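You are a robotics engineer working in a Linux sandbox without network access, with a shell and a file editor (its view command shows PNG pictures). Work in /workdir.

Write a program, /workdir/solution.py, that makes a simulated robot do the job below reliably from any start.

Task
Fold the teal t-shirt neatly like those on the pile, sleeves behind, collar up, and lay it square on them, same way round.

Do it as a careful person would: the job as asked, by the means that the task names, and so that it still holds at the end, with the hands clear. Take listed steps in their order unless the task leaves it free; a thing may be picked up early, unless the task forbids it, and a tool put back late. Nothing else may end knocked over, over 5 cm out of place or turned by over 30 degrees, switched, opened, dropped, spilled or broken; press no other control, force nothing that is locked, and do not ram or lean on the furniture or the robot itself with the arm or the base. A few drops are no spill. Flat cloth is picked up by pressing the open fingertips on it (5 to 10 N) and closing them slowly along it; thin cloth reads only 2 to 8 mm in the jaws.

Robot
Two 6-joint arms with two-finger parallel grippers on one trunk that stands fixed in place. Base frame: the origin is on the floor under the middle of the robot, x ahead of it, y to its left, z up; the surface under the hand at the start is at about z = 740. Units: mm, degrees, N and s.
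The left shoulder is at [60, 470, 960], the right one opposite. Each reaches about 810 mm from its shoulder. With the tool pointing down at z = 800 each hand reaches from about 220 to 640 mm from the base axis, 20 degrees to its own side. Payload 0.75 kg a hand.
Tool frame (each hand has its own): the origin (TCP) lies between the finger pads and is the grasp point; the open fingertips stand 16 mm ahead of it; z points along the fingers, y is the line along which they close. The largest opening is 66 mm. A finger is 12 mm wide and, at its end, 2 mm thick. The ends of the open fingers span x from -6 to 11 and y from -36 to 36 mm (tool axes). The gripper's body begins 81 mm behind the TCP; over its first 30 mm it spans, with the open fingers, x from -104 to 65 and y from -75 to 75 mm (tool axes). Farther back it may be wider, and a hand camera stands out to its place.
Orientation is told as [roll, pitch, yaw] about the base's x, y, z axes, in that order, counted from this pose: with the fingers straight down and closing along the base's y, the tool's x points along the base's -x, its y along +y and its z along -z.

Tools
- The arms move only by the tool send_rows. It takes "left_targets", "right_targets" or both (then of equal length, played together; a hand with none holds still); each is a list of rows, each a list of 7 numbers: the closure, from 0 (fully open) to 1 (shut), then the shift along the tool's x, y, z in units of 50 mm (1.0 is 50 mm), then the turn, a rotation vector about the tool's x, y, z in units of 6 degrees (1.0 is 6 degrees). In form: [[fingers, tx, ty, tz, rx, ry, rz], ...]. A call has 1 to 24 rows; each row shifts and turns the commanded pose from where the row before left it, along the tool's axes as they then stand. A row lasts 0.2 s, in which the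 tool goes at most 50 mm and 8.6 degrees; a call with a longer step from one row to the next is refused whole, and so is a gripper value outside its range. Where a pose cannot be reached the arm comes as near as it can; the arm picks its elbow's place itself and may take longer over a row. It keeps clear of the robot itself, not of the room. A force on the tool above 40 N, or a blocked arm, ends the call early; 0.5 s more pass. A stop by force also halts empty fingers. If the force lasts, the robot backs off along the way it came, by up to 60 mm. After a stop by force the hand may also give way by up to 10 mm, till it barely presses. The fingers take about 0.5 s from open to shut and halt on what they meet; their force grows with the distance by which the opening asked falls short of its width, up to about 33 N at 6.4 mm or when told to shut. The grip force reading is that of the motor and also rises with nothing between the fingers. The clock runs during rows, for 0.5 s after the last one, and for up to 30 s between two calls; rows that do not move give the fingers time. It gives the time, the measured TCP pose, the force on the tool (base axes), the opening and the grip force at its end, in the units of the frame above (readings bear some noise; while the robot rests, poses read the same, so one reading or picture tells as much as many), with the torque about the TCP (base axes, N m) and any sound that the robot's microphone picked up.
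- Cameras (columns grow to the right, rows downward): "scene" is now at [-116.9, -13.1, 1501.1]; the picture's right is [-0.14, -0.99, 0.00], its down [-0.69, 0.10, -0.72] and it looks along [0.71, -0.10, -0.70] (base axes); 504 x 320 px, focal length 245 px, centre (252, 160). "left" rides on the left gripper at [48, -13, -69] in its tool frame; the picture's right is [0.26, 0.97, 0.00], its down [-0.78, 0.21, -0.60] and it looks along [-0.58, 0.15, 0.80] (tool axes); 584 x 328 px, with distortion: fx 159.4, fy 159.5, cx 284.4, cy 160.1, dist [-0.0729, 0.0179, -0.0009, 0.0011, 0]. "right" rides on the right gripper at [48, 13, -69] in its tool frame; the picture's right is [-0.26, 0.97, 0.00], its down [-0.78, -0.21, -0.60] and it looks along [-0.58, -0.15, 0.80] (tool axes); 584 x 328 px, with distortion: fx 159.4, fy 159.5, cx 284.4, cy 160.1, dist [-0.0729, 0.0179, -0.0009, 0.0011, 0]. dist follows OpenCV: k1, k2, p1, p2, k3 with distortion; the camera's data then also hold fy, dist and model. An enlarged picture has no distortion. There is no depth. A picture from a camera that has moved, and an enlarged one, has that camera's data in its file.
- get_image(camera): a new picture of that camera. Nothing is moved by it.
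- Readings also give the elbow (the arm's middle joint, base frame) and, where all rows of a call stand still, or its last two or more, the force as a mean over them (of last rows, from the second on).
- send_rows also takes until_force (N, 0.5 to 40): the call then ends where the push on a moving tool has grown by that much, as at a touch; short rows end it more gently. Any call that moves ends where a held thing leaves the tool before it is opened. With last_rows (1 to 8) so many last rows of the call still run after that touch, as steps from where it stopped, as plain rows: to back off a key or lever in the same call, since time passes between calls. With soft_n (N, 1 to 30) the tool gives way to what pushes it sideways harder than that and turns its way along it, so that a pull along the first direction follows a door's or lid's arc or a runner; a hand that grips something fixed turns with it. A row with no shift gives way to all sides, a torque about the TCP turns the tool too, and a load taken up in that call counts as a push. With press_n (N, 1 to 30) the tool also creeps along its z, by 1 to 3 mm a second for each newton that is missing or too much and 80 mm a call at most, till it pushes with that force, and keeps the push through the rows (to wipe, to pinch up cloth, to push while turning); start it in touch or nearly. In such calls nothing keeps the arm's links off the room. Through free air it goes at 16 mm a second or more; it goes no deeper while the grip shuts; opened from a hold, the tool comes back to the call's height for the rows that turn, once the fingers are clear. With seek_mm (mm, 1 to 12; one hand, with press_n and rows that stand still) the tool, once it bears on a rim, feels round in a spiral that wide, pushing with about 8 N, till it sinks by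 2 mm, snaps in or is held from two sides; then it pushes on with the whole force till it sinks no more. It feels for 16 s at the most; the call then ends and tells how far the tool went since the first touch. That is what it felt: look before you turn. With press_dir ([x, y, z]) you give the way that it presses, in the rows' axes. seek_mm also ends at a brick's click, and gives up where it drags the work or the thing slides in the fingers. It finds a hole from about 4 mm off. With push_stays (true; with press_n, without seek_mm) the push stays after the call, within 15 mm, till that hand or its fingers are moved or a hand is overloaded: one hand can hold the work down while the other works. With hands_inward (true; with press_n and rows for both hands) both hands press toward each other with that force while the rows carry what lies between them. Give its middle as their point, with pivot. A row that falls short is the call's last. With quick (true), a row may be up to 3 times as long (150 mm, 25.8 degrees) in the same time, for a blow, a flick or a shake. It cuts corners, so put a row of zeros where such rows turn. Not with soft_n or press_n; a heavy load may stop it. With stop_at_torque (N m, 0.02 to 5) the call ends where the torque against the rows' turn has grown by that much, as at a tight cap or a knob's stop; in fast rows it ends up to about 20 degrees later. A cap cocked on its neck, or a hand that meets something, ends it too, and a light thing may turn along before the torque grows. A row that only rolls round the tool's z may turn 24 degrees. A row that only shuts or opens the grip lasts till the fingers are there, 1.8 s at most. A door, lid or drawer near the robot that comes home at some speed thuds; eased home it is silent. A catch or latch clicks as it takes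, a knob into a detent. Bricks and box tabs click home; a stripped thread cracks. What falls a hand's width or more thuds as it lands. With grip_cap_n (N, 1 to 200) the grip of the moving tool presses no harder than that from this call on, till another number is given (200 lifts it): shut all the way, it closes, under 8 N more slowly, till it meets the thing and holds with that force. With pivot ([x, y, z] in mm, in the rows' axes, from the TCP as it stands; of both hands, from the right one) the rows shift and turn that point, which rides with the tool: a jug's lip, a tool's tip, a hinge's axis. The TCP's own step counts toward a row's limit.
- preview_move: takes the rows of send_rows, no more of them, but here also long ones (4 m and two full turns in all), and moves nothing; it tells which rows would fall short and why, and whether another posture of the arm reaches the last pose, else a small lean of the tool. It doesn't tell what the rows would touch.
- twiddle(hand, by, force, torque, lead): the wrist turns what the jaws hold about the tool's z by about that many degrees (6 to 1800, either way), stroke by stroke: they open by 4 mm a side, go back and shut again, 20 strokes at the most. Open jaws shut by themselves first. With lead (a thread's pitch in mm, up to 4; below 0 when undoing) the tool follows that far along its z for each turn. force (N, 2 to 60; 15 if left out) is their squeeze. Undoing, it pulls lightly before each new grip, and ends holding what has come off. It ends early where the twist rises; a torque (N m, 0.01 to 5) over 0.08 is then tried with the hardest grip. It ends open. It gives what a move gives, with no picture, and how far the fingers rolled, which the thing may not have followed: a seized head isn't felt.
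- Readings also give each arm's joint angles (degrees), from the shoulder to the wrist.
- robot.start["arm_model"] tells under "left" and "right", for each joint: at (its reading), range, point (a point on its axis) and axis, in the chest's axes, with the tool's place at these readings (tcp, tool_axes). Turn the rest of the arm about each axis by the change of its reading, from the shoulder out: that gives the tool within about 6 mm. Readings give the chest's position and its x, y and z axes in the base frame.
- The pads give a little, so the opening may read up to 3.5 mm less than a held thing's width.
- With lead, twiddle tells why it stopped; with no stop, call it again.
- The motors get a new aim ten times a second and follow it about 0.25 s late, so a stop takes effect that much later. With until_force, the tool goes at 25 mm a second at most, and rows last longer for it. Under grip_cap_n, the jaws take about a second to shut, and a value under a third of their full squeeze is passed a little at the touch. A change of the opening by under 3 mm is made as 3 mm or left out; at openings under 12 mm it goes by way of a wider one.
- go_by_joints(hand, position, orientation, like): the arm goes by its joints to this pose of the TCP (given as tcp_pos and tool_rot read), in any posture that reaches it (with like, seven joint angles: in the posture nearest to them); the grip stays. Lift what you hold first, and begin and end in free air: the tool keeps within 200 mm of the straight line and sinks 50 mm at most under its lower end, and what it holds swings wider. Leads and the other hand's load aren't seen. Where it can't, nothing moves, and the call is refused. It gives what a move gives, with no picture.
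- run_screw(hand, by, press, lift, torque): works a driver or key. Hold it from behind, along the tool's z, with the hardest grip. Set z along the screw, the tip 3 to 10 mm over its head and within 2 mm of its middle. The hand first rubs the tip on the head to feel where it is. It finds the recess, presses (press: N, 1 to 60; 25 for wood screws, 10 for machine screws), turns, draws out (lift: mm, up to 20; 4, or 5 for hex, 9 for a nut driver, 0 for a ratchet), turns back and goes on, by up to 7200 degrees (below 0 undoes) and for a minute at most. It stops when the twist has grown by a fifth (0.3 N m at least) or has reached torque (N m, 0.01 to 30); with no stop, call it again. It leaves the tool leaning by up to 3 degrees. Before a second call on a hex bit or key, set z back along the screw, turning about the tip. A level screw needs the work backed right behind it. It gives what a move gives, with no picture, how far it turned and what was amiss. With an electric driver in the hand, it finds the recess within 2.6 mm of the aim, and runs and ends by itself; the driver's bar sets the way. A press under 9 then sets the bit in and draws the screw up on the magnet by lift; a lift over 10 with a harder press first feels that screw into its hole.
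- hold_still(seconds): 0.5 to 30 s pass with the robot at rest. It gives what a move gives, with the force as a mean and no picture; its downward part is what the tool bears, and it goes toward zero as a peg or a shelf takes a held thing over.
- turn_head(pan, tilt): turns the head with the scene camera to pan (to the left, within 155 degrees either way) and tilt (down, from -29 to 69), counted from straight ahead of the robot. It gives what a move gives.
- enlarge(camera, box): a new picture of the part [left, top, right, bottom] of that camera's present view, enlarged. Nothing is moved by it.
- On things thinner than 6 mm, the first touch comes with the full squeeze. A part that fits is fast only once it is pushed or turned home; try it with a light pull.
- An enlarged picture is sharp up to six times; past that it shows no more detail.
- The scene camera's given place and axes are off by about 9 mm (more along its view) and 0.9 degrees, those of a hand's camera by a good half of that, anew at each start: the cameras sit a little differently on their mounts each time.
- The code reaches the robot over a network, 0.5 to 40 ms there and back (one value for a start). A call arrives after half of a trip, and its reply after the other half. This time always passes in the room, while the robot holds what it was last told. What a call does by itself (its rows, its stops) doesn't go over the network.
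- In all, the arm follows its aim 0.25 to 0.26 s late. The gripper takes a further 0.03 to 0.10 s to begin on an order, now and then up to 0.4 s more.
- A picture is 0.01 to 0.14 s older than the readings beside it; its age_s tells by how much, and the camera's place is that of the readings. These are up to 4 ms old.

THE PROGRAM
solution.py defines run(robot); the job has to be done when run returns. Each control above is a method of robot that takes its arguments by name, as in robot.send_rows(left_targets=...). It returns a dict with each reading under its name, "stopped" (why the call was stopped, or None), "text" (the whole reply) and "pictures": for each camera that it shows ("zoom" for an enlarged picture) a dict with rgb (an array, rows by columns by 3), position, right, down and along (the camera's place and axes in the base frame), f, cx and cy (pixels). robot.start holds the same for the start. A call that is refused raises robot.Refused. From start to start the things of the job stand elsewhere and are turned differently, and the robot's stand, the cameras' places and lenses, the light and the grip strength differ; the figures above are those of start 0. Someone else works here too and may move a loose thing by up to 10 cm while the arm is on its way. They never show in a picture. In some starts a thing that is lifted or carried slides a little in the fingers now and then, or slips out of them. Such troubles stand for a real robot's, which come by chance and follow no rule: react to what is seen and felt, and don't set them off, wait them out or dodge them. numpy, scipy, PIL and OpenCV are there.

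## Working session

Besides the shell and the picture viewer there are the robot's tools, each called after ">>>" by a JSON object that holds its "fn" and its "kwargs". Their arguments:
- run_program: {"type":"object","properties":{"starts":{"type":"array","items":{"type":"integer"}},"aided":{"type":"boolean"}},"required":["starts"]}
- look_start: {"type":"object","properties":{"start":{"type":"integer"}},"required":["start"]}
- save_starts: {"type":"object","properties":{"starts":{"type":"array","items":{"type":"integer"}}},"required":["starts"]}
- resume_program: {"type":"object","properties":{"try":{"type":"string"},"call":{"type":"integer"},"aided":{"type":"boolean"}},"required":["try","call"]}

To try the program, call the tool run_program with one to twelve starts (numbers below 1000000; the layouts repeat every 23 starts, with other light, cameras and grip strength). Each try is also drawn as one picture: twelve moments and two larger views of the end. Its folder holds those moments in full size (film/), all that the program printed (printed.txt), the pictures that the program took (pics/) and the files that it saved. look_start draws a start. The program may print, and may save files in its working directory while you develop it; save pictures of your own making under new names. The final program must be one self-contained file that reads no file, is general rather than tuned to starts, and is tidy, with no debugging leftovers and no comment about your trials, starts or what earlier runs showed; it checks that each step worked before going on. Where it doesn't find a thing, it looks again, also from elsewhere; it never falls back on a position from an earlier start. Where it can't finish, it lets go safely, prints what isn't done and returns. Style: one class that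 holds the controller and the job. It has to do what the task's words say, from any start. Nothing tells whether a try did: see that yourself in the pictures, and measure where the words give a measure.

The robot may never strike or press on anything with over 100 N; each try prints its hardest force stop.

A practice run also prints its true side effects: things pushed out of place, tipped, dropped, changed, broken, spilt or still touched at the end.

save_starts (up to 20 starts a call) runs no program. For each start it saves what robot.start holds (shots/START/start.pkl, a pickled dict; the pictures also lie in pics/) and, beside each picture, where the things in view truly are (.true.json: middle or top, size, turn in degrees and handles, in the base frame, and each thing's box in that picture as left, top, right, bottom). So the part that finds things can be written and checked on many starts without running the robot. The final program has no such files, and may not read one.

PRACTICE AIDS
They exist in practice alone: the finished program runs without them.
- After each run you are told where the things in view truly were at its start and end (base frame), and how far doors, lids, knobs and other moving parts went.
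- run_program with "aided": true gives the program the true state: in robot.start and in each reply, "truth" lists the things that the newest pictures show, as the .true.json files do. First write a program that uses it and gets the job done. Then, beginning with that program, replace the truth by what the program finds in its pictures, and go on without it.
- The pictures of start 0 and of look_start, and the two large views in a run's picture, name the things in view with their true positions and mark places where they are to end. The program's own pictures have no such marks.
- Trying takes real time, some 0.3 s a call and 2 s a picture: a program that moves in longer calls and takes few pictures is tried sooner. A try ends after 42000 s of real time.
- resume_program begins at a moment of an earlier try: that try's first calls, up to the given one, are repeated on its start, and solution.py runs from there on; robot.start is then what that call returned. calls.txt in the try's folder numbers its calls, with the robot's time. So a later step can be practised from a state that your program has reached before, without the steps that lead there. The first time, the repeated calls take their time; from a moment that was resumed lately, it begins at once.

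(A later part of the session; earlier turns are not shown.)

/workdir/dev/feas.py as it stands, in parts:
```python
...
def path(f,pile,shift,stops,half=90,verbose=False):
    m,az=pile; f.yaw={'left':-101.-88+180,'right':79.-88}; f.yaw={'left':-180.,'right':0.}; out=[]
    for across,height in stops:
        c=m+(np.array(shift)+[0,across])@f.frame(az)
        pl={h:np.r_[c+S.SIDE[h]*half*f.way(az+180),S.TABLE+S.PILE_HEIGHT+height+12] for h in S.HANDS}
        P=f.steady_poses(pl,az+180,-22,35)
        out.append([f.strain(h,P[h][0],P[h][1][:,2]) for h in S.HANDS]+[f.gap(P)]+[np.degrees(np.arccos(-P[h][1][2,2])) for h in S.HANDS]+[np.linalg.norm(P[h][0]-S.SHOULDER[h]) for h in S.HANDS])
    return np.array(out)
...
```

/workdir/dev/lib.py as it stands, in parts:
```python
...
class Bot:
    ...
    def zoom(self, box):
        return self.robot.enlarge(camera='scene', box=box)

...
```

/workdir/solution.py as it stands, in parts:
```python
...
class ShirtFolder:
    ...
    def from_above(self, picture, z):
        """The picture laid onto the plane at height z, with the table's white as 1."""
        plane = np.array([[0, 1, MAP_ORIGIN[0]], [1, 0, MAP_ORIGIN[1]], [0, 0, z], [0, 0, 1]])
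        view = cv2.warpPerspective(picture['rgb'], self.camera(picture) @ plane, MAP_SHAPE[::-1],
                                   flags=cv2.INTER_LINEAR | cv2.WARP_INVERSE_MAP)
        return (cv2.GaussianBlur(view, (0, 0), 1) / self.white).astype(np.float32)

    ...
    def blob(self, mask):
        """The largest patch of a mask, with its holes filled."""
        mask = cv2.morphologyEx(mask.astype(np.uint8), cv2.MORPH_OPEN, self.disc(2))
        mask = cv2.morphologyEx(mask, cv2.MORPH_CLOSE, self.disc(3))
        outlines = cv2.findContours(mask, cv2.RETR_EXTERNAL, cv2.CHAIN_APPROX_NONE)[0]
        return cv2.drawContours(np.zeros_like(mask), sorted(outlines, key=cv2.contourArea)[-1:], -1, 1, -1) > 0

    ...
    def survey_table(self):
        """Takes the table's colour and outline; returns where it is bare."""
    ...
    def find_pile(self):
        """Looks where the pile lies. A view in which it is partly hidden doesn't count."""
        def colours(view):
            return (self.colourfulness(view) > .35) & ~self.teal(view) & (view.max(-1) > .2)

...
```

>>> {"fn": "run_program", "kwargs": {"starts": [690002,690004,690006,690008,690011,690012,690014,690016,690018,690020,690021,690022]}}

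```text
start 690002: the program ran to its end; ended at 154 s after 101 calls; force stops 0; side effects: none; picture: runs/065_start690002/film.png
truly, at the start (base frame, mm): teal crew t-shirt middle [351.0, 133.0, 768.0], its own corners (two of the hem, then the upper outer ends) [[290.0, 159.0, 742.0], [308.0, 68.0, 742.0], [335.0, 38.0, 741.0], [317.0, 220.0, 741.0]], the middle of its top edge [447.0, 101.0, 742.0], 20% lying open; folded red crew t-shirt middle [332.0, -241.0, 771.0], turned -121.0 degrees; folded blue crew t-shirt middle [335.0, -249.0, 750.0], turned -124.0 degrees
truly, at the end (base frame, mm): teal crew t-shirt middle [332.0, -241.0, 792.0], its own corners (two of the hem, then the upper outer ends) [[449.0, -263.0, 783.0], [404.0, -304.0, 783.0], [390.0, -213.0, 783.0], [327.0, -285.0, 792.0]], the middle of its top edge [425.0, -301.0, 786.0], 28% lying open

start 690004: the program ran to its end; ended at 185 s after 132 calls; force stops 0; side effects: none; picture: runs/065_start690004/film.png
truly, at the start (base frame, mm): teal crew t-shirt middle [335.0, 49.0, 768.0], its own corners (two of the hem, then the upper outer ends) [[272.0, 66.0, 742.0], [301.0, -21.0, 742.0], [332.0, -48.0, 741.0], [290.0, 131.0, 741.0]], the middle of its top edge [435.0, 30.0, 742.0], 21% lying open; folded red crew t-shirt middle [453.0, -315.0, 771.0], turned -110.0 degrees; folded blue crew t-shirt middle [458.0, -323.0, 750.0], turned -113.0 degrees
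truly, at the end (base frame, mm): teal crew t-shirt middle [430.0, -325.0, 792.0], its own corners (two of the hem, then the upper outer ends) [[539.0, -330.0, 783.0], [513.0, -389.0, 783.0], [467.0, -293.0, 783.0], [456.0, -375.0, 791.0]], the middle of its top edge [537.0, -354.0, 787.0], 28% lying open; folded red crew t-shirt middle [435.0, -328.0, 771.0], turned -110.0 degrees

start 690006: the program ran to its end; ended at 203 s after 138 calls; force stops 0; side effects: none; picture: runs/065_start690006/film.png
truly, at the start (base frame, mm): teal crew t-shirt middle [325.0, 105.0, 768.0], its own corners (two of the hem, then the upper outer ends) [[267.0, 136.0, 742.0], [277.0, 45.0, 742.0], [301.0, 11.0, 741.0], [299.0, 195.0, 741.0]], the middle of its top edge [419.0, 64.0, 742.0], 20% lying open; folded red crew t-shirt middle [446.0, -388.0, 771.0], turned -72.0 degrees; folded blue crew t-shirt middle [459.0, -388.0, 750.0], turned -74.0 degrees
truly, at the end (base frame, mm): teal crew t-shirt middle [422.0, -398.0, 792.0], its own corners (two of the hem, then the upper outer ends) [[520.0, -320.0, 783.0], [513.0, -393.0, 783.0], [416.0, -359.0, 783.0], [476.0, -413.0, 791.0]], the middle of its top edge [531.0, -371.0, 787.0], 29% lying open; folded red crew t-shirt middle [429.0, -395.0, 771.0], turned -74.0 degrees; folded blue crew t-shirt middle [440.0, -390.0, 750.0], turned -76.0 degrees

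start 690008: the program ran to its end; ended at 475 s after 315 calls; force stops 0; side effects: none; picture: runs/065_start690008/film.png
truly, at the start (base frame, mm): teal crew t-shirt middle [411.0, 115.0, 768.0], its own corners (two of the hem, then the upper outer ends) [[346.0, 117.0, 742.0], [395.0, 39.0, 742.0], [431.0, 20.0, 741.0], [349.0, 184.0, 741.0]], the middle of its top edge [513.0, 119.0, 742.0], 20% lying open; folded red crew t-shirt middle [430.0, -385.0, 771.0], turned -101.0 degrees; folded blue crew t-shirt middle [438.0, -399.0, 750.0], turned -104.0 degrees
truly, at the end (base frame, mm): teal crew t-shirt middle [416.0, -400.0, 791.0], its own corners (two of the hem, then the upper outer ends) [[529.0, -393.0, 783.0], [487.0, -448.0, 783.0], [423.0, -371.0, 782.0], [447.0, -447.0, 791.0]], the middle of its top edge [530.0, -414.0, 786.0], 30% lying open; folded red crew t-shirt middle [433.0, -407.0, 771.0], turned -101.0 degrees; folded blue crew t-shirt middle [458.0, -399.0, 750.0], turned -101.0 degrees

start 690011: the program ran to its end; ended at 154 s after 101 calls; force stops 0; side effects: none; picture: runs/065_start690011/film.png
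truly, at the start (base frame, mm): teal crew t-shirt middle [396.0, 158.0, 768.0], its own corners (two of the hem, then the upper outer ends) [[336.0, 185.0, 742.0], [351.0, 95.0, 742.0], [377.0, 63.0, 741.0], [365.0, 246.0, 741.0]], the middle of its top edge [491.0, 122.0, 742.0], 20% lying open; folded red crew t-shirt middle [431.0, -178.0, 771.0], turned -102.0 degrees; folded blue crew t-shirt middle [439.0, -191.0, 750.0], turned -104.0 degrees
truly, at the end (base frame, mm): teal crew t-shirt middle [437.0, -173.0, 794.0], its own corners (two of the hem, then the upper outer ends) [[544.0, -154.0, 783.0], [536.0, -236.0, 782.0], [469.0, -142.0, 787.0], [456.0, -218.0, 791.0]], the middle of its top edge [541.0, -195.0, 788.0], 27% lying open

start 690012: the program ran to its end; ended at 197 s after 138 calls; force stops 0; side effects: none; picture: runs/065_start690012/film.png
truly, at the start (base frame, mm): teal crew t-shirt middle [439.0, 64.0, 768.0], its own corners (two of the hem, then the upper outer ends) [[374.0, 65.0, 742.0], [424.0, -11.0, 742.0], [461.0, -30.0, 741.0], [375.0, 132.0, 741.0]], the middle of its top edge [541.0, 71.0, 742.0], 20% lying open; folded red crew t-shirt middle [327.0, -251.0, 771.0], turned -80.0 degrees; folded blue crew t-shirt middle [341.0, -251.0, 750.0], turned -83.0 degrees
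truly, at the end (base frame, mm): teal crew t-shirt middle [318.0, -257.0, 793.0], its own corners (two of the hem, then the upper outer ends) [[417.0, -211.0, 783.0], [426.0, -243.0, 782.0], [345.0, -184.0, 782.0], [325.0, -312.0, 795.0]], the middle of its top edge [429.0, -247.0, 794.0], 25% lying open

start 690014: the program ran to its end; ended at 148 s after 102 calls; force stops 0; side effects: none; picture: runs/065_start690014/film.png
truly, at the start (base frame, mm): teal crew t-shirt middle [368.0, 125.0, 768.0], its own corners (two of the hem, then the upper outer ends) [[313.0, 161.0, 742.0], [314.0, 70.0, 742.0], [335.0, 34.0, 741.0], [351.0, 217.0, 741.0]], the middle of its top edge [457.0, 75.0, 742.0], 20% lying open; folded red crew t-shirt middle [355.0, -246.0, 771.0], turned -119.0 degrees; folded blue crew t-shirt middle [359.0, -253.0, 750.0], turned -121.0 degrees
truly, at the end (base frame, mm): teal crew t-shirt middle [348.0, -248.0, 793.0], its own corners (two of the hem, then the upper outer ends) [[448.0, -283.0, 783.0], [406.0, -320.0, 783.0], [365.0, -223.0, 786.0], [368.0, -307.0, 796.0]], the middle of its top edge [444.0, -310.0, 785.0], 29% lying open

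start 690016: the program ran to its end; ended at 190 s after 133 calls; force stops 0; side effects: none; picture: runs/065_start690016/film.png
truly, at the start (base frame, mm): teal crew t-shirt middle [408.0, 39.0, 768.0], its own corners (two of the hem, then the upper outer ends) [[343.0, 39.0, 742.0], [395.0, -37.0, 742.0], [431.0, -55.0, 741.0], [343.0, 106.0, 741.0]], the middle of its top edge [510.0, 47.0, 742.0], 20% lying open; folded red crew t-shirt middle [383.0, -327.0, 771.0], turned -63.0 degrees; folded blue crew t-shirt middle [396.0, -332.0, 750.0], turned -65.0 degrees
truly, at the end (base frame, mm): teal crew t-shirt middle [393.0, -309.0, 793.0], its own corners (two of the hem, then the upper outer ends) [[479.0, -240.0, 783.0], [477.0, -268.0, 783.0], [376.0, -260.0, 783.0], [430.0, -337.0, 791.0]], the middle of its top edge [488.0, -253.0, 790.0], 27% lying open; folded red crew t-shirt middle [392.0, -309.0, 771.0], turned -56.0 degrees

start 690018: the program ran to its end; ended at 184 s after 130 calls; force stops 0; side effects: none; picture: runs/065_start690018/film.png
truly, at the start (base frame, mm): teal crew t-shirt middle [461.0, 157.0, 768.0], its own corners (two of the hem, then the upper outer ends) [[396.0, 159.0, 742.0], [445.0, 81.0, 742.0], [481.0, 62.0, 741.0], [399.0, 226.0, 741.0]], the middle of its top edge [563.0, 161.0, 742.0], 21% lying open; folded red crew t-shirt middle [426.0, -256.0, 771.0], turned -82.0 degrees; folded blue crew t-shirt middle [440.0, -258.0, 750.0], turned -85.0 degrees
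truly, at the end (base frame, mm): teal crew t-shirt middle [437.0, -251.0, 792.0], its own corners (two of the hem, then the upper outer ends) [[543.0, -200.0, 784.0], [541.0, -273.0, 783.0], [452.0, -207.0, 783.0], [485.0, -286.0, 791.0]], the middle of its top edge [543.0, -232.0, 787.0], 28% lying open

start 690020: the program ran to its end; ended at 194 s after 141 calls; force stops 0; side effects: none; picture: runs/065_start690020/film.png
truly, at the start (base frame, mm): teal crew t-shirt middle [550.0, 114.0, 768.0], its own corners (two of the hem, then the upper outer ends) [[491.0, 141.0, 742.0], [505.0, 51.0, 742.0], [530.0, 19.0, 741.0], [520.0, 202.0, 741.0]], the middle of its top edge [645.0, 77.0, 742.0], 21% lying open; folded red crew t-shirt middle [531.0, -339.0, 771.0], turned -111.0 degrees; folded blue crew t-shirt middle [537.0, -347.0, 750.0], turned -113.0 degrees
truly, at the end (base frame, mm): teal crew t-shirt middle [522.0, -321.0, 794.0], its own corners (two of the hem, then the upper outer ends) [[648.0, -318.0, 784.0], [608.0, -344.0, 783.0], [556.0, -272.0, 782.0], [524.0, -368.0, 795.0]], the middle of its top edge [621.0, -364.0, 788.0], 26% lying open

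start 690021: the program ran to its end; ended at 189 s after 130 calls; force stops 0; side effects: none; picture: runs/065_start690021/film.png
truly, at the start (base frame, mm): teal crew t-shirt middle [365.0, 136.0, 768.0], its own corners (two of the hem, then the upper outer ends) [[300.0, 142.0, 742.0], [345.0, 61.0, 742.0], [380.0, 41.0, 741.0], [306.0, 209.0, 741.0]], the middle of its top edge [467.0, 135.0, 742.0], 21% lying open; folded red crew t-shirt middle [351.0, -275.0, 771.0], turned -73.0 degrees; folded blue crew t-shirt middle [364.0, -274.0, 750.0], turned -76.0 degrees
truly, at the end (base frame, mm): teal crew t-shirt middle [346.0, -265.0, 793.0], its own corners (two of the hem, then the upper outer ends) [[443.0, -196.0, 783.0], [435.0, -230.0, 783.0], [345.0, -197.0, 783.0], [373.0, -301.0, 792.0]], the middle of its top edge [456.0, -246.0, 791.0], 26% lying open

start 690022: the program ran to its end; ended at 206 s after 138 calls; force stops 0; side effects: none; picture: runs/065_start690022/film.png
truly, at the start (base frame, mm): teal crew t-shirt middle [448.0, 80.0, 768.0], its own corners (two of the hem, then the upper outer ends) [[397.0, 121.0, 742.0], [388.0, 30.0, 742.0], [405.0, -7.0, 741.0], [440.0, 173.0, 741.0]], the middle of its top edge [531.0, 21.0, 742.0], 20% lying open; folded red crew t-shirt middle [425.0, -276.0, 771.0], turned -81.0 degrees; folded blue crew t-shirt middle [438.0, -277.0, 750.0], turned -84.0 degrees
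truly, at the end (base frame, mm): teal crew t-shirt middle [409.0, -283.0, 795.0], its own corners (two of the hem, then the upper outer ends) [[511.0, -233.0, 783.0], [504.0, -280.0, 783.0], [408.0, -239.0, 782.0], [435.0, -318.0, 792.0]], the middle of its top edge [522.0, -272.0, 791.0], 26% lying open
```

```bash
cd /workdir && for d in runs/065_start*; do echo "== $d: $(cat $d/printed.txt | head -5)"; done; python3 dev/replay.py 065
```

```text
== runs/065_start690002: 
== runs/065_start690004: 
== runs/065_start690006: 
== runs/065_start690008: 
== runs/065_start690011: 
== runs/065_start690012: 
== runs/065_start690014: 
== runs/065_start690016: 
== runs/065_start690018: 
== runs/065_start690020: 
== runs/065_start690021: 
== runs/065_start690022: 
690002 looks 11 lays 1 size [-1.  1.] edges [ 7. -3.  6.  0.] turn -1 out 2 [] | end size [-1.  1.] out 2 [] pile off 0 mm 0 deg
690004 looks 15 lays 1 size [3. 3.] edges [0. 2. 0. 9.] turn 1 out 6 [] | end size [1. 7.] out 3 [] pile off 22 mm -0 deg
690006 looks 15 lays 1 size [-12.  -2.] edges [ 8.  1. -4.  0.] turn 0 out 2 [] | end size [-12.   4.] out 3 [] pile off 19 mm -2 deg
690008 looks 35 lays 1 size [2. 5.] edges [-11.   3.  -6.   8.] turn -1 out 9 [] | end size [ 1. 22.] out 9 [] pile off 11 mm 2 deg
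690011 looks 11 lays 1 size [-8.  2.] edges [14.  2.  5.  3.] turn -1 out 5 [] | end size [-8.  2.] out 5 [] pile off 0 mm 0 deg
690012 looks 16 lays 2 size [ -0. -13.] edges [15.  4. 12. -7.] turn -1 out 5 [] | end size [  2. -12.] out 7 [] pile off 12 mm -5 deg
690014 looks 11 lays 1 size [-8.  4.] edges [ 7. -9.  2. -2.] turn -3 out 3 [] | end size [-8.  4.] out 3 [] pile off 0 mm 0 deg
690016 looks 15 lays 1 size [-7. -3.] edges [14.  2.  2.  3.] turn -6 out 6 [] | end size [-15.   5.] out 5 [] pile off 22 mm 11 deg
690018 looks 15 lays 1 size [-9.  2.] edges [ 9. -5.  0. -3.] turn -0 out 4 [] | end size [-9.  4.] out 6 [] pile off 16 mm 1 deg
690020 looks 16 lays 1 size [-1. -2.] edges [ 0.  5. -1.  3.] turn 0 out 6 [] | end size [-1. -9.] out 4 [] pile off 12 mm -1 deg
690021 looks 15 lays 1 size [ -9. -13.] edges [16. 12.  4.  3.] turn -2 out 5 [] | end size [-11. -12.] out 6 [] pile off 8 mm 0 deg
690022 looks 16 lays 2 size [-7.  1.] edges [17.  3. 10.  4.] turn 0 out 7 [] | end size [-10.   7.] out 9 [] pile off 11 mm 0 deg
```

```bash
cd /workdir && cat dev/replay.py; cat dev/zooms.py
```

```text
import sys;sys.path.insert(0,'/workdir')
import solution as S, cv2, glob, json, numpy as np
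def load(fn):
    p=json.load(open(fn[:-3]+'json')); p['rgb']=cv2.imread(fn)[...,::-1].copy(); return p
ims=[]
for d in sorted(glob.glob(f'/workdir/runs/{sys.argv[1]}_start*')):
    if open(d+'/printed.txt').read().strip(): print(d,open(d+'/printed.txt').read()); continue
    f=S.ShirtFolder.__new__(S.ShirtFolder); f.mount=np.zeros(6); f.pile=None
    f.overview=load(sorted(glob.glob(d+'/pics/*scene.png'))[1]); f.survey_table()
    Z=sorted(glob.glob(d+'/pics/*zoom.png'))[6:]
    def use(fn):
        def search(name,colours,z):
            v=f.from_above(load(fn),z); return v,f.blob(colours(v)&f.table)
        f.search=search
    def red(fn):
        c=cv2.imread(fn); h,w=c.shape[:2]; c=np.median(c[h//3:2*h//3,w*2//5:w*3//5].reshape(-1,3),0); return c[2]>1.3*c[0]
    R=[i for i,fn in enumerate(Z) if red(fn)]
    for i in R: use(Z[i]); f.find_pile()
    calls=[l.split()[3] for l in open(d+'/calls.txt')]; E=[i for i,c in enumerate(calls) if c=='enlarge'][6:]
    k=next(i for i in range(R[-1]+1,len(Z)) if calls[E[i]-2]=='go_by_joints')
    use(Z[k]); p=f.packet(); pts=f.placed(p)@f.frame(p.azimuth-f.pile[1]).T; mid=(pts.min(0)+pts.max(0))/2
    out=max(np.ptp(f.side(pts-mid,t)) for t in (90,180,270))
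    first=(f.overhang(p).round().ravel(),p.azimuth-f.pile[1],f.faults(p)); off,turn=f.frame(p.azimuth)@(f.pile[0]-p.middle),f.pile[1]-p.azimuth
    use(Z[R[0]]); f.pile=None; f.find_pile(); home=f.pile
    use(Z[-1]); e=f.packet(); f.pile=e.middle+off@f.frame(e.azimuth),e.azimuth+turn
    q=f.placed(e)@f.frame(-turn).T; m=(q.min(0)+q.max(0))/2
    print(d.split('start')[1],'looks',len(Z),'lays',k-R[-1]-1,'size',(np.ptp(pts,axis=0)-S.PILE_SIZE).round(),'edges',first[0],'turn %.0f out %.0f'%(first[1],out),first[2],'| end size',(np.ptp(q,axis=0)-S.PILE_SIZE).round(),'out %.0f'%max(np.ptp(f.side(q-m,t)) for t in (90,180,270)),f.faults(e),'pile off %.0f mm %.0f deg'%(np.linalg.norm(f.pile[0]-home[0]),f.wrap(f.pile[1]-home[1])))
    im=cv2.convertScaleAbs(cv2.imread(Z[-1]),alpha=210/f.white[1]); im=cv2.resize(im,(472,300)); cv2.putText(im,d.split('start')[1],(3,24),0,.9,(0,0,255),2); ims.append(im)
ims+=[ims[0]*0]*(-len(ims)%4); cv2.imwrite('/workdir/pics/a.png',np.vstack([np.hstack(ims[i:i+4]) for i in range(0,len(ims),4)]))
import sys,cv2,glob,numpy as np
ims=[]
for i,fn in enumerate(sorted(glob.glob(f'/workdir/runs/{sys.argv[1]}/pics/*zoom.png'))[6:]):
    c=cv2.imread(fn); h,w=c.shape[:2]; m=np.median(c[h//3:2*h//3,w*2//5:w*3//5].reshape(-1,3),0)
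    if m[2]>1.3*m[0]: continue
    im=cv2.resize(c,(236,160)); cv2.putText(im,str(i),(3,20),0,.7,(0,0,255),2); ims.append(im)
ims+=[ims[0]*0]*(-len(ims)%8); cv2.imwrite('/workdir/pics/b.png',np.vstack([np.hstack(ims[i:i+8]) for i in range(0,len(ims),8)]))
```

View /workdir/pics/a.png

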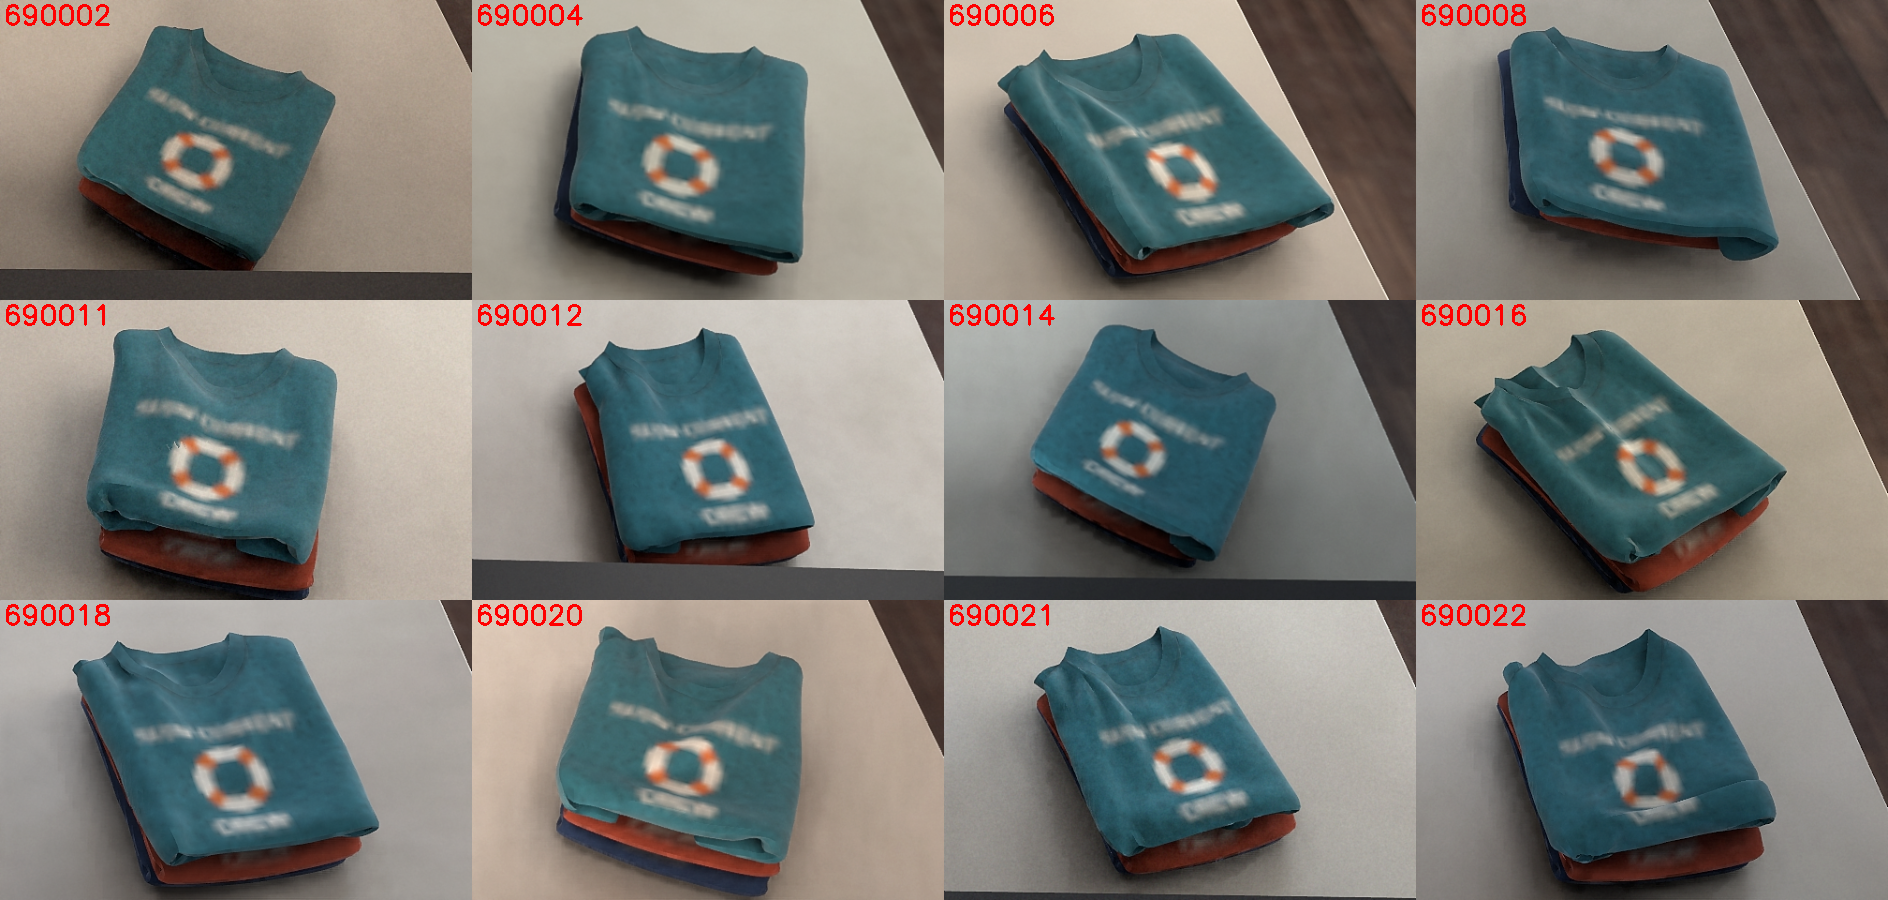

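```bash
cd /workdir && python3 dev/zooms.py 065_start690008 && grep -c . runs/065_start690008/calls.txt && head -5 runs/065_start690008/calls.txt && ls runs/065_start690008
```

```text
315
1 3.2 s send_rows
2 3.9 s go_by_joints
3 4.7 s go_by_joints
4 5.8 s turn_head
5 5.8 s get_image
calls.txt
film
film.png
pics
printed.txt
solution.py
```

View /workdir/pics/b.png

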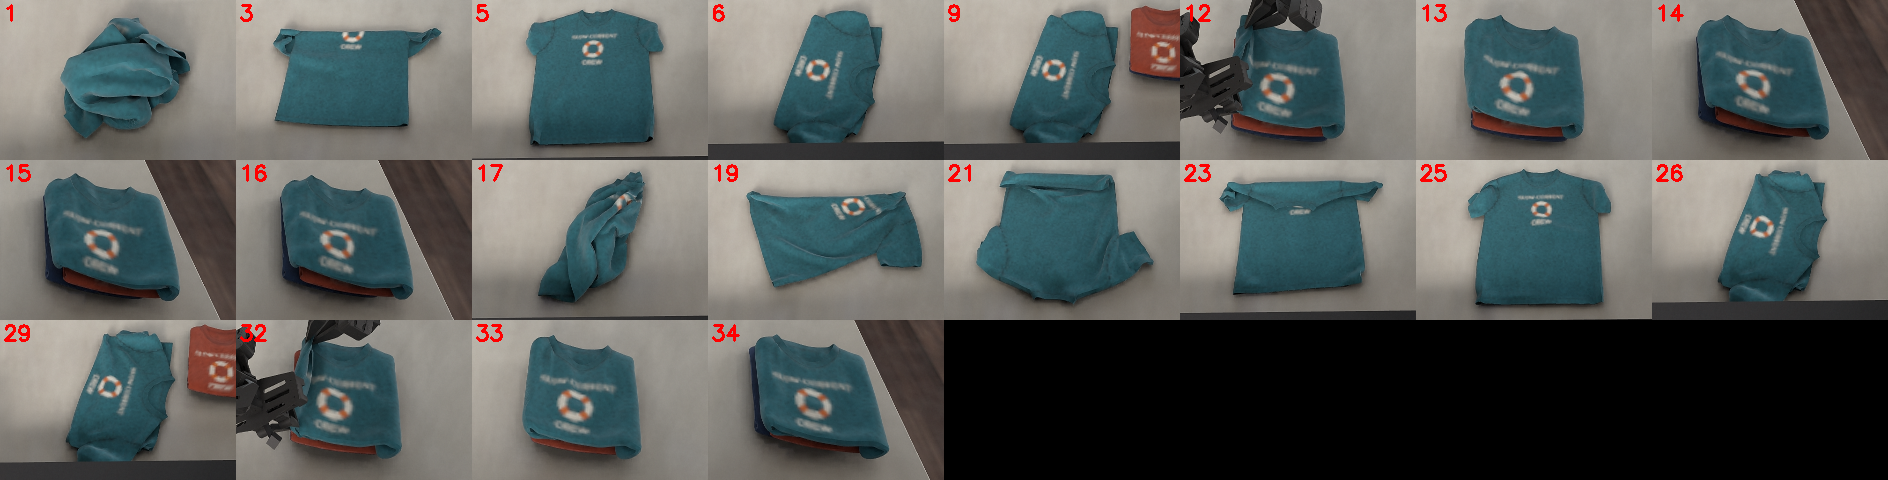

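View /workdir/runs/065_start690022/film.png

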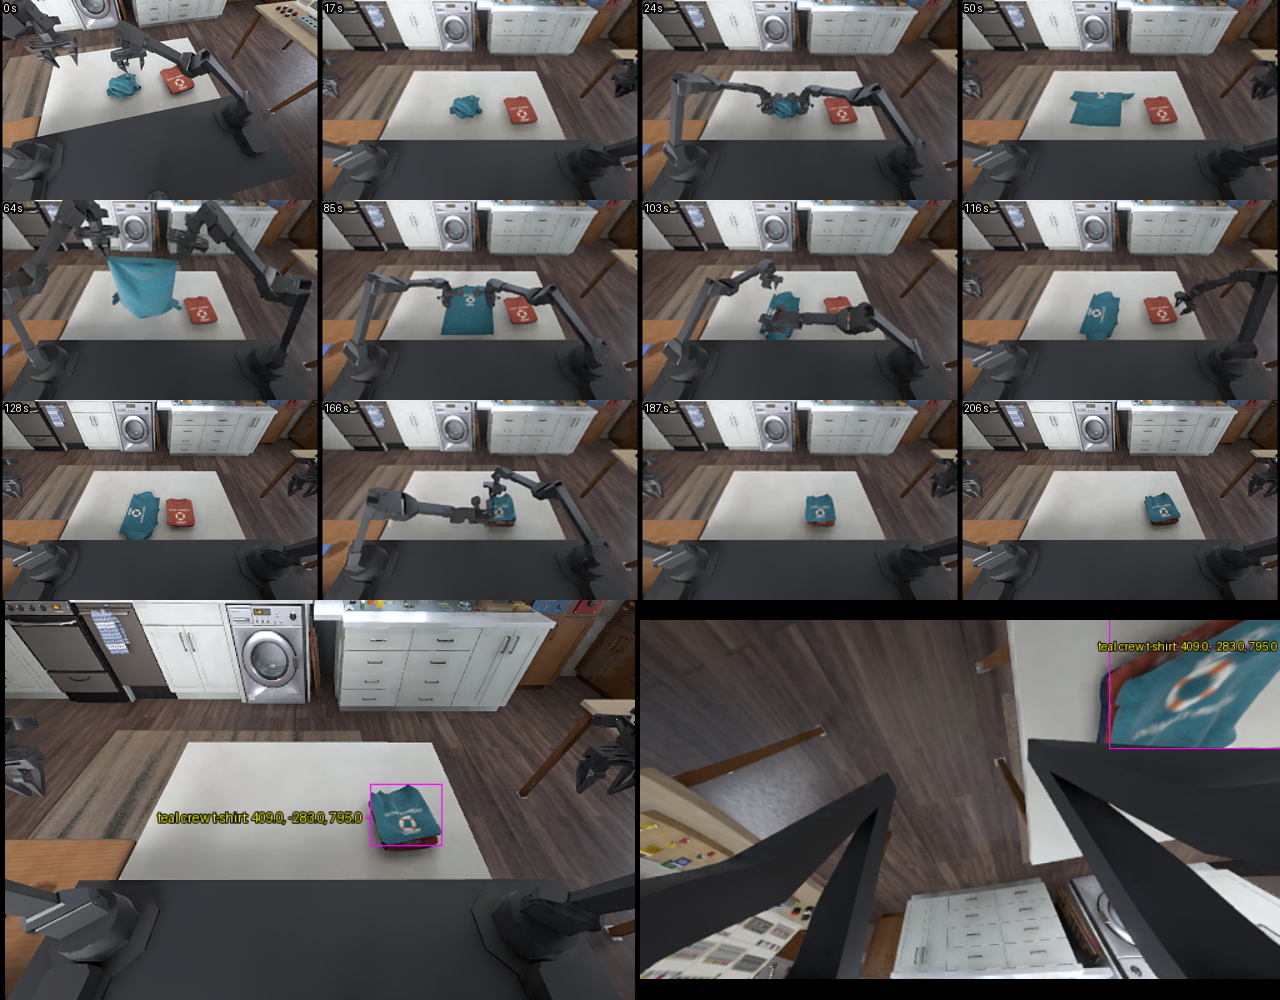

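```bash
cd /workdir && ls runs/065_start690022/film; python3 - <<'E'
import cv2,glob,numpy as np
ims=[]
for s in ('690022','690016','690011','690020'):
    Z=sorted(glob.glob(f'/workdir/runs/065_start{s}/pics/*zoom.png'))
    c=cv2.imread(Z[-1]); print(c.shape)
    ims.append(cv2.resize(cv2.convertScaleAbs(c,alpha=1.3),(900,600)))
cv2.imwrite('/workdir/pics/c65.png',np.vstack([np.hstack(ims[:2]),np.hstack(ims[2:])]))
E
```

```text
00_0s.png
01_17s.png
02_24s.png
03_50s.png
04_64s.png
05_85s.png
06_103s.png
07_116s.png
08_128s.png
09_166s.png
10_187s.png
11_206s.png
(320, 504, 3)
(320, 504, 3)
(320, 504, 3)
(320, 504, 3)
```

View /workdir/pics/c65.png

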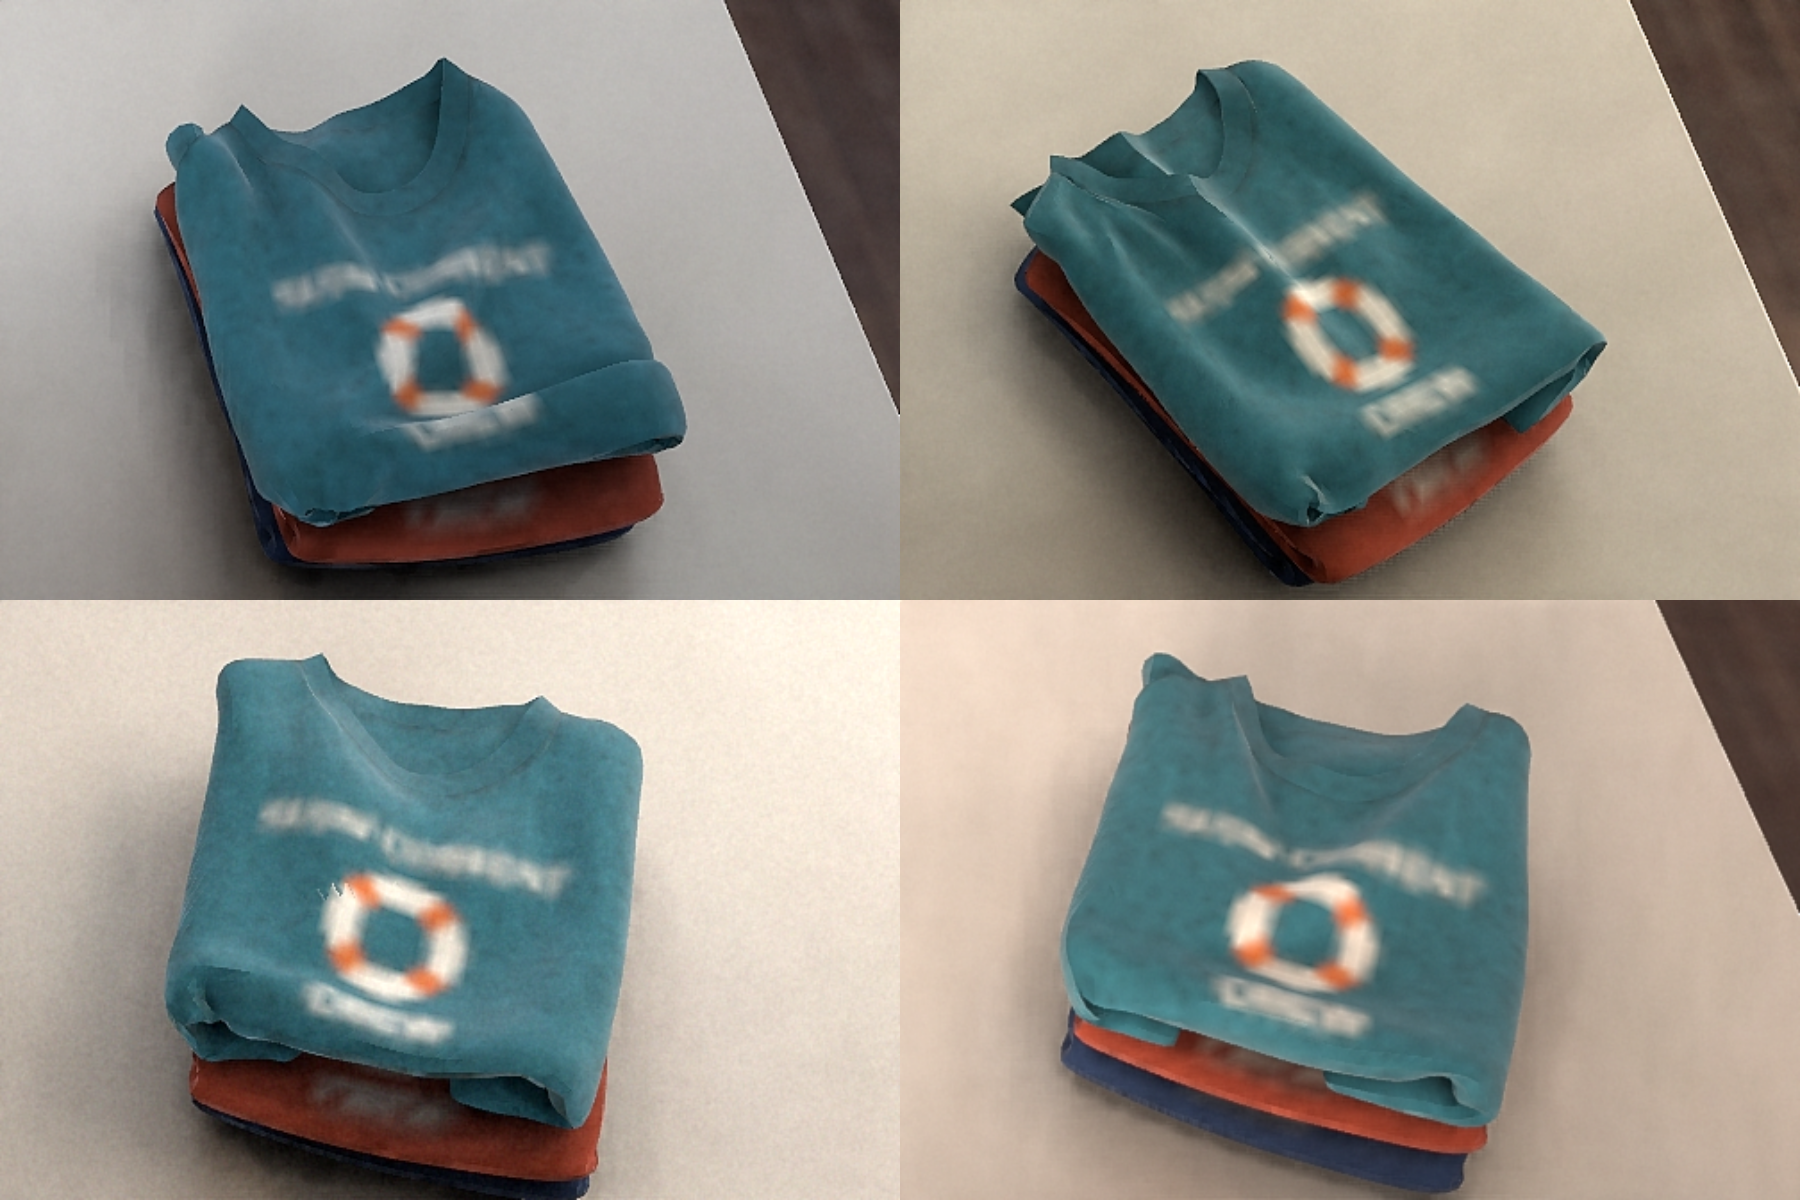

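```bash
cd /workdir && ls runs | sed 's/_start.*//' | sort | uniq -c | tail -30; cat dev/inhold.py; cat dev/neat.py | head -40; cat dev/final.py; cat dev/build.sh
```

```text
     12 036
     12 037
     12 038
     12 039
      1 040
     12 041
      8 042
     12 043
     12 044
     12 045
     12 046
     12 047
     12 048
      1 049
      1 050
      1 051
      1 052
      1 053
      1 054
      1 055
      1 056
      1 057
      1 058
      1 059
      1 060
      1 061
     12 062
     12 063
     12 064
     12 065
import sys;sys.path.insert(0,'/workdir/dev')
import tests as TT
from tests import *
TT.LAST='comb2'
def feats(fn,pile):
    f,sh,T,z=shirt_of(fn); f.pile=pile
    P=f.on_pile(sh.points); part=P[P[:,1]<-10]
    near,far=part[:,0].min(),part[:,0].max()
    cols=[part[np.abs(part[:,1]-c)<2,0].min() for c in range(-70,-10,8)]
    right=np.array([P[np.abs(P[:,0]-a)<2,1].min() for a in range(-70,71,10)])
    shade=np.log(cv2.GaussianBlur(sh.view[...,2],(0,0),2)+1e-3)
    plain=(sh.distance<-16)&(cv2.dilate(sh.print_mask.astype(np.uint8),f.disc(14))==0)
    band=np.abs(shade-cv2.GaussianBlur(shade,(0,0),6))[plain]; q=f.on_pile(f.points(plain))
    pr=f.on_pile(sh.printed)
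    return dict(near=near+114.5,nearmed=np.median(cols)+114.5,far=far-114.5,right=np.median(right)+94.5,rightmax=P[:,1].min()+94.5,left=P[:,1].max()-94.5,wr=1000*band[q[:,1]<25].mean(),wrall=1000*band.mean(),np=len(pr),pa=pr[:,0].mean(),pc=pr[:,1].mean())
if __name__=='__main__':
  for s in sys.argv[2].split(','):
    for name,fn,pile in TT.tests(sys.argv[1],s):
        print(s.ljust(2),name.ljust(8),' '.join(f'{k} {v:5.0f}' for k,v in feats(fn,pile).items()))
import sys;sys.path.insert(0,'/workdir/dev')
from off import *
import ast
def shirt_of(fn):
    pic,mount,white,T,z=pickle.load(open(fn,'rb')); f=folder(mount,white)
    f.photograph=lambda *a,**k:pic; f.overview=pic; f.turn_head=lambda *a,**k:None
    cwd=os.getcwd(); os.chdir('/tmp'); sh=f.look(z); os.chdir(cwd); return f,sh,T
def packets(run):
    for d in sorted(glob.glob(f'/workdir/runs/{run}_*'),key=lambda d:int(re.search(r'start(\d+)',d)[1])):
        L=open(d+'/log.txt').read().split('\n'); last=None
        for i,l in enumerate(L):
            m=re.search(r'\] pile (\[.*?\]) (\S+)',l)
            if m: last=(np.array(ast.literal_eval(m[1])),float(m[2]))
            if '] packet' in l and last is not None:
                n=int([k for k in L[:i] if '] look' in k][-1].split('look ')[1].split()[0]); yield d,f'{d}/look{n:02d}.pkl',last; last=None
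if __name__=='__main__':
  ims=[]
  for run in sys.argv[1:]:
    for d,fn,pile in packets(run):
        f,sh,T=shirt_of(fn); mid,az,size=f.rectangle(sh.points); az=pile[1]+f.wrap(az-pile[1],90); F=f.frame(az)
        loc=(sh.points-mid)@F.T; pr=(sh.printed-mid)@F.T; size=np.ptp(loc,axis=0)
        out=[]
        for ax,sg in ((0,1),(0,-1),(1,1),(1,-1)):
            b=np.round(loc[:,1-ax]/4).astype(int); prof=np.array([(sg*loc[b==k,ax]).max() for k in range(int(-size[1-ax]*.4/4),int(size[1-ax]*.4/4)+1)])
            out.append((sg*loc[:,ax]).max()-np.median(prof))
        g=np.log(cv2.GaussianBlur(sh.view[...,2],(0,0),2)+1e-3); band=np.abs(g-cv2.GaussianBlur(g,(0,0),6))
        pm=np.zeros(S.MAP_SHAPE,np.uint8); idx=(sh.printed-S.MAP_ORIGIN).astype(int); pm[idx[:,0],idx[:,1]]=1
        inner=(sh.distance<-16)&(cv2.dilate(pm,f.disc(14))==0)
        txt=f"{d[-11:].replace('_start',':').lstrip('/')} {size.round().astype(int)} fill {len(loc)/size.prod():.2f} out {np.round(out).astype(int)} print {len(pr)} {pr.mean(0).round()} ext {(np.percentile(pr,99,0)-np.percentile(pr,1,0)).round()} wr {band[inner].mean()*100:.1f} {(band[inner]>.05).mean():.2f}"
        print(txt)
        M=np.array([[-F[1,1],-F[0,1],0],[-F[1,0],-F[0,0],0]]); c=(mid-S.MAP_ORIGIN)[::-1]; M[:,2]=c-M[:,:2]@[150,150]
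        v=sh.view*np.clip(.5/np.median(sh.view[sh.mask][:,1]),1,3); im=cv2.warpAffine(np.clip(v*230,0,255).astype(np.uint8)[:,:,::-1],M,(300,300),flags=cv2.WARP_INVERSE_MAP|cv2.INTER_LINEAR)
        q=pile[0]+np.array([[1,1],[1,-1],[-1,-1],[-1,1]])*[114.5,94.5]@f.frame(pile[1]); q=150-((q-mid)@F.T)[:,::-1]
        cv2.polylines(im,[q.round().astype(int)],True,(0,255,255),1); cv2.putText(im,txt.split(' ')[0],(3,14),0,.5,(0,0,255),1); ims.append(im)
  mont(ims,cols=min(5,len(ims)),w=330)
import glob,re
s=''.join(open(f).read() for f in sorted(glob.glob('/workdir/dev/src/[a-r]_*.py')))
s=''.join(l for l in s.splitlines(True) if not l.rstrip().endswith('#DEV'))
s=re.sub(r'\n{3,}(?= )','\n\n',s)
for a,b in (("""        reply = self.robot.enlarge(camera='scene', box=[int(v) for v in box])
        return reply['pictures']['zoom']
""","""        return self.robot.enlarge(camera='scene', box=[int(v) for v in box])['pictures']['zoom']
"""),
("""                picture = self.photograph(points.min(0) - 35, points.max(0) + 35, z)
                view = self.from_above(picture, z)
""","""                view = self.from_above(self.photograph(points.min(0) - 35, points.max(0) + 35, z), z)
""")):
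    assert s.count(a)==1,a; s=s.replace(a,b)
open('/workdir/solution.py','w').write(s); print(s.count('\n'),'lines')
cd /workdir; cat dev/src/[a-r]_*.py > solution.py; python3 -m py_compile solution.py && wc -l solution.py
```

```bash
cd /workdir && nproc && cat > dev/pset.py <<'E'
import sys;sys.path.insert(0,'/workdir')
import solution as S, cv2, glob, json, numpy as np, pickle, os
from multiprocessing import Pool
cv2.setNumThreads(1)
def load(fn):
    p=json.load(open(fn[:-3]+'json')); p['rgb']=cv2.imread(fn)[...,::-1].copy(); return p
def folder(d):
    f=S.ShirtFolder.__new__(S.ShirtFolder); f.mount=np.zeros(6); f.pile=None
    f.overview=load(sorted(glob.glob(d+'/pics/*scene.png'))[1]); f.survey_table()
    def use(fn):
        def search(name,colours,z):
            v=f.from_above(load(fn),z); return v,f.blob(colours(v)&f.table)
        f.search=search
    return f,use
def one(d):
  try:
    f,use=folder(d)
    Z=sorted(glob.glob(d+'/pics/*zoom.png'))[6:]
    calls=[l.split()[3] for l in open(d+'/calls.txt')]; E=[i for i,c in enumerate(calls) if c=='enlarge'][6:]
    if len(E)!=len(Z): return []
    def red(fn):
        c=cv2.imread(fn); h,w=c.shape[:2]; c=np.median(c[h//3:2*h//3,w*2//5:w*3//5].reshape(-1,3),0); return c[2]>1.3*c[0]
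    out=[];prev=None;ref=None;n=0
    for i,fn in enumerate(Z):
        if red(fn): use(fn); f.find_pile(); continue
        held=calls[E[i]-2]=='send_rows'
        if held: n+=1; out.append(dict(d=d,fn=fn,kind='hold',n=n,pile=f.pile,ref=ref))
        elif prev: out.append(dict(d=d,fn=fn,kind='final',n=n,pile=f.pile,ref=ref)); n=0
        else: ref=fn
        prev=held
    return out
  except Exception as e: print(d,e); return []
if __name__=='__main__':
    D=[d for r in sys.argv[1:] for d in sorted(glob.glob(f'/workdir/runs/{r}_start*'))]
    R=sum(Pool(4).map(one,D),[]); pickle.dump(R,open('/workdir/dev/pset.pkl','wb'))
    print(len(R),sum(r['kind']=='final' for r in R))
E
time python3 dev/pset.py 043 044 045 046 047 048 062 063 064 065
```

```text
2
303 122
real	1m52.411s
user	3m33.850s
sys	0m6.551s
```

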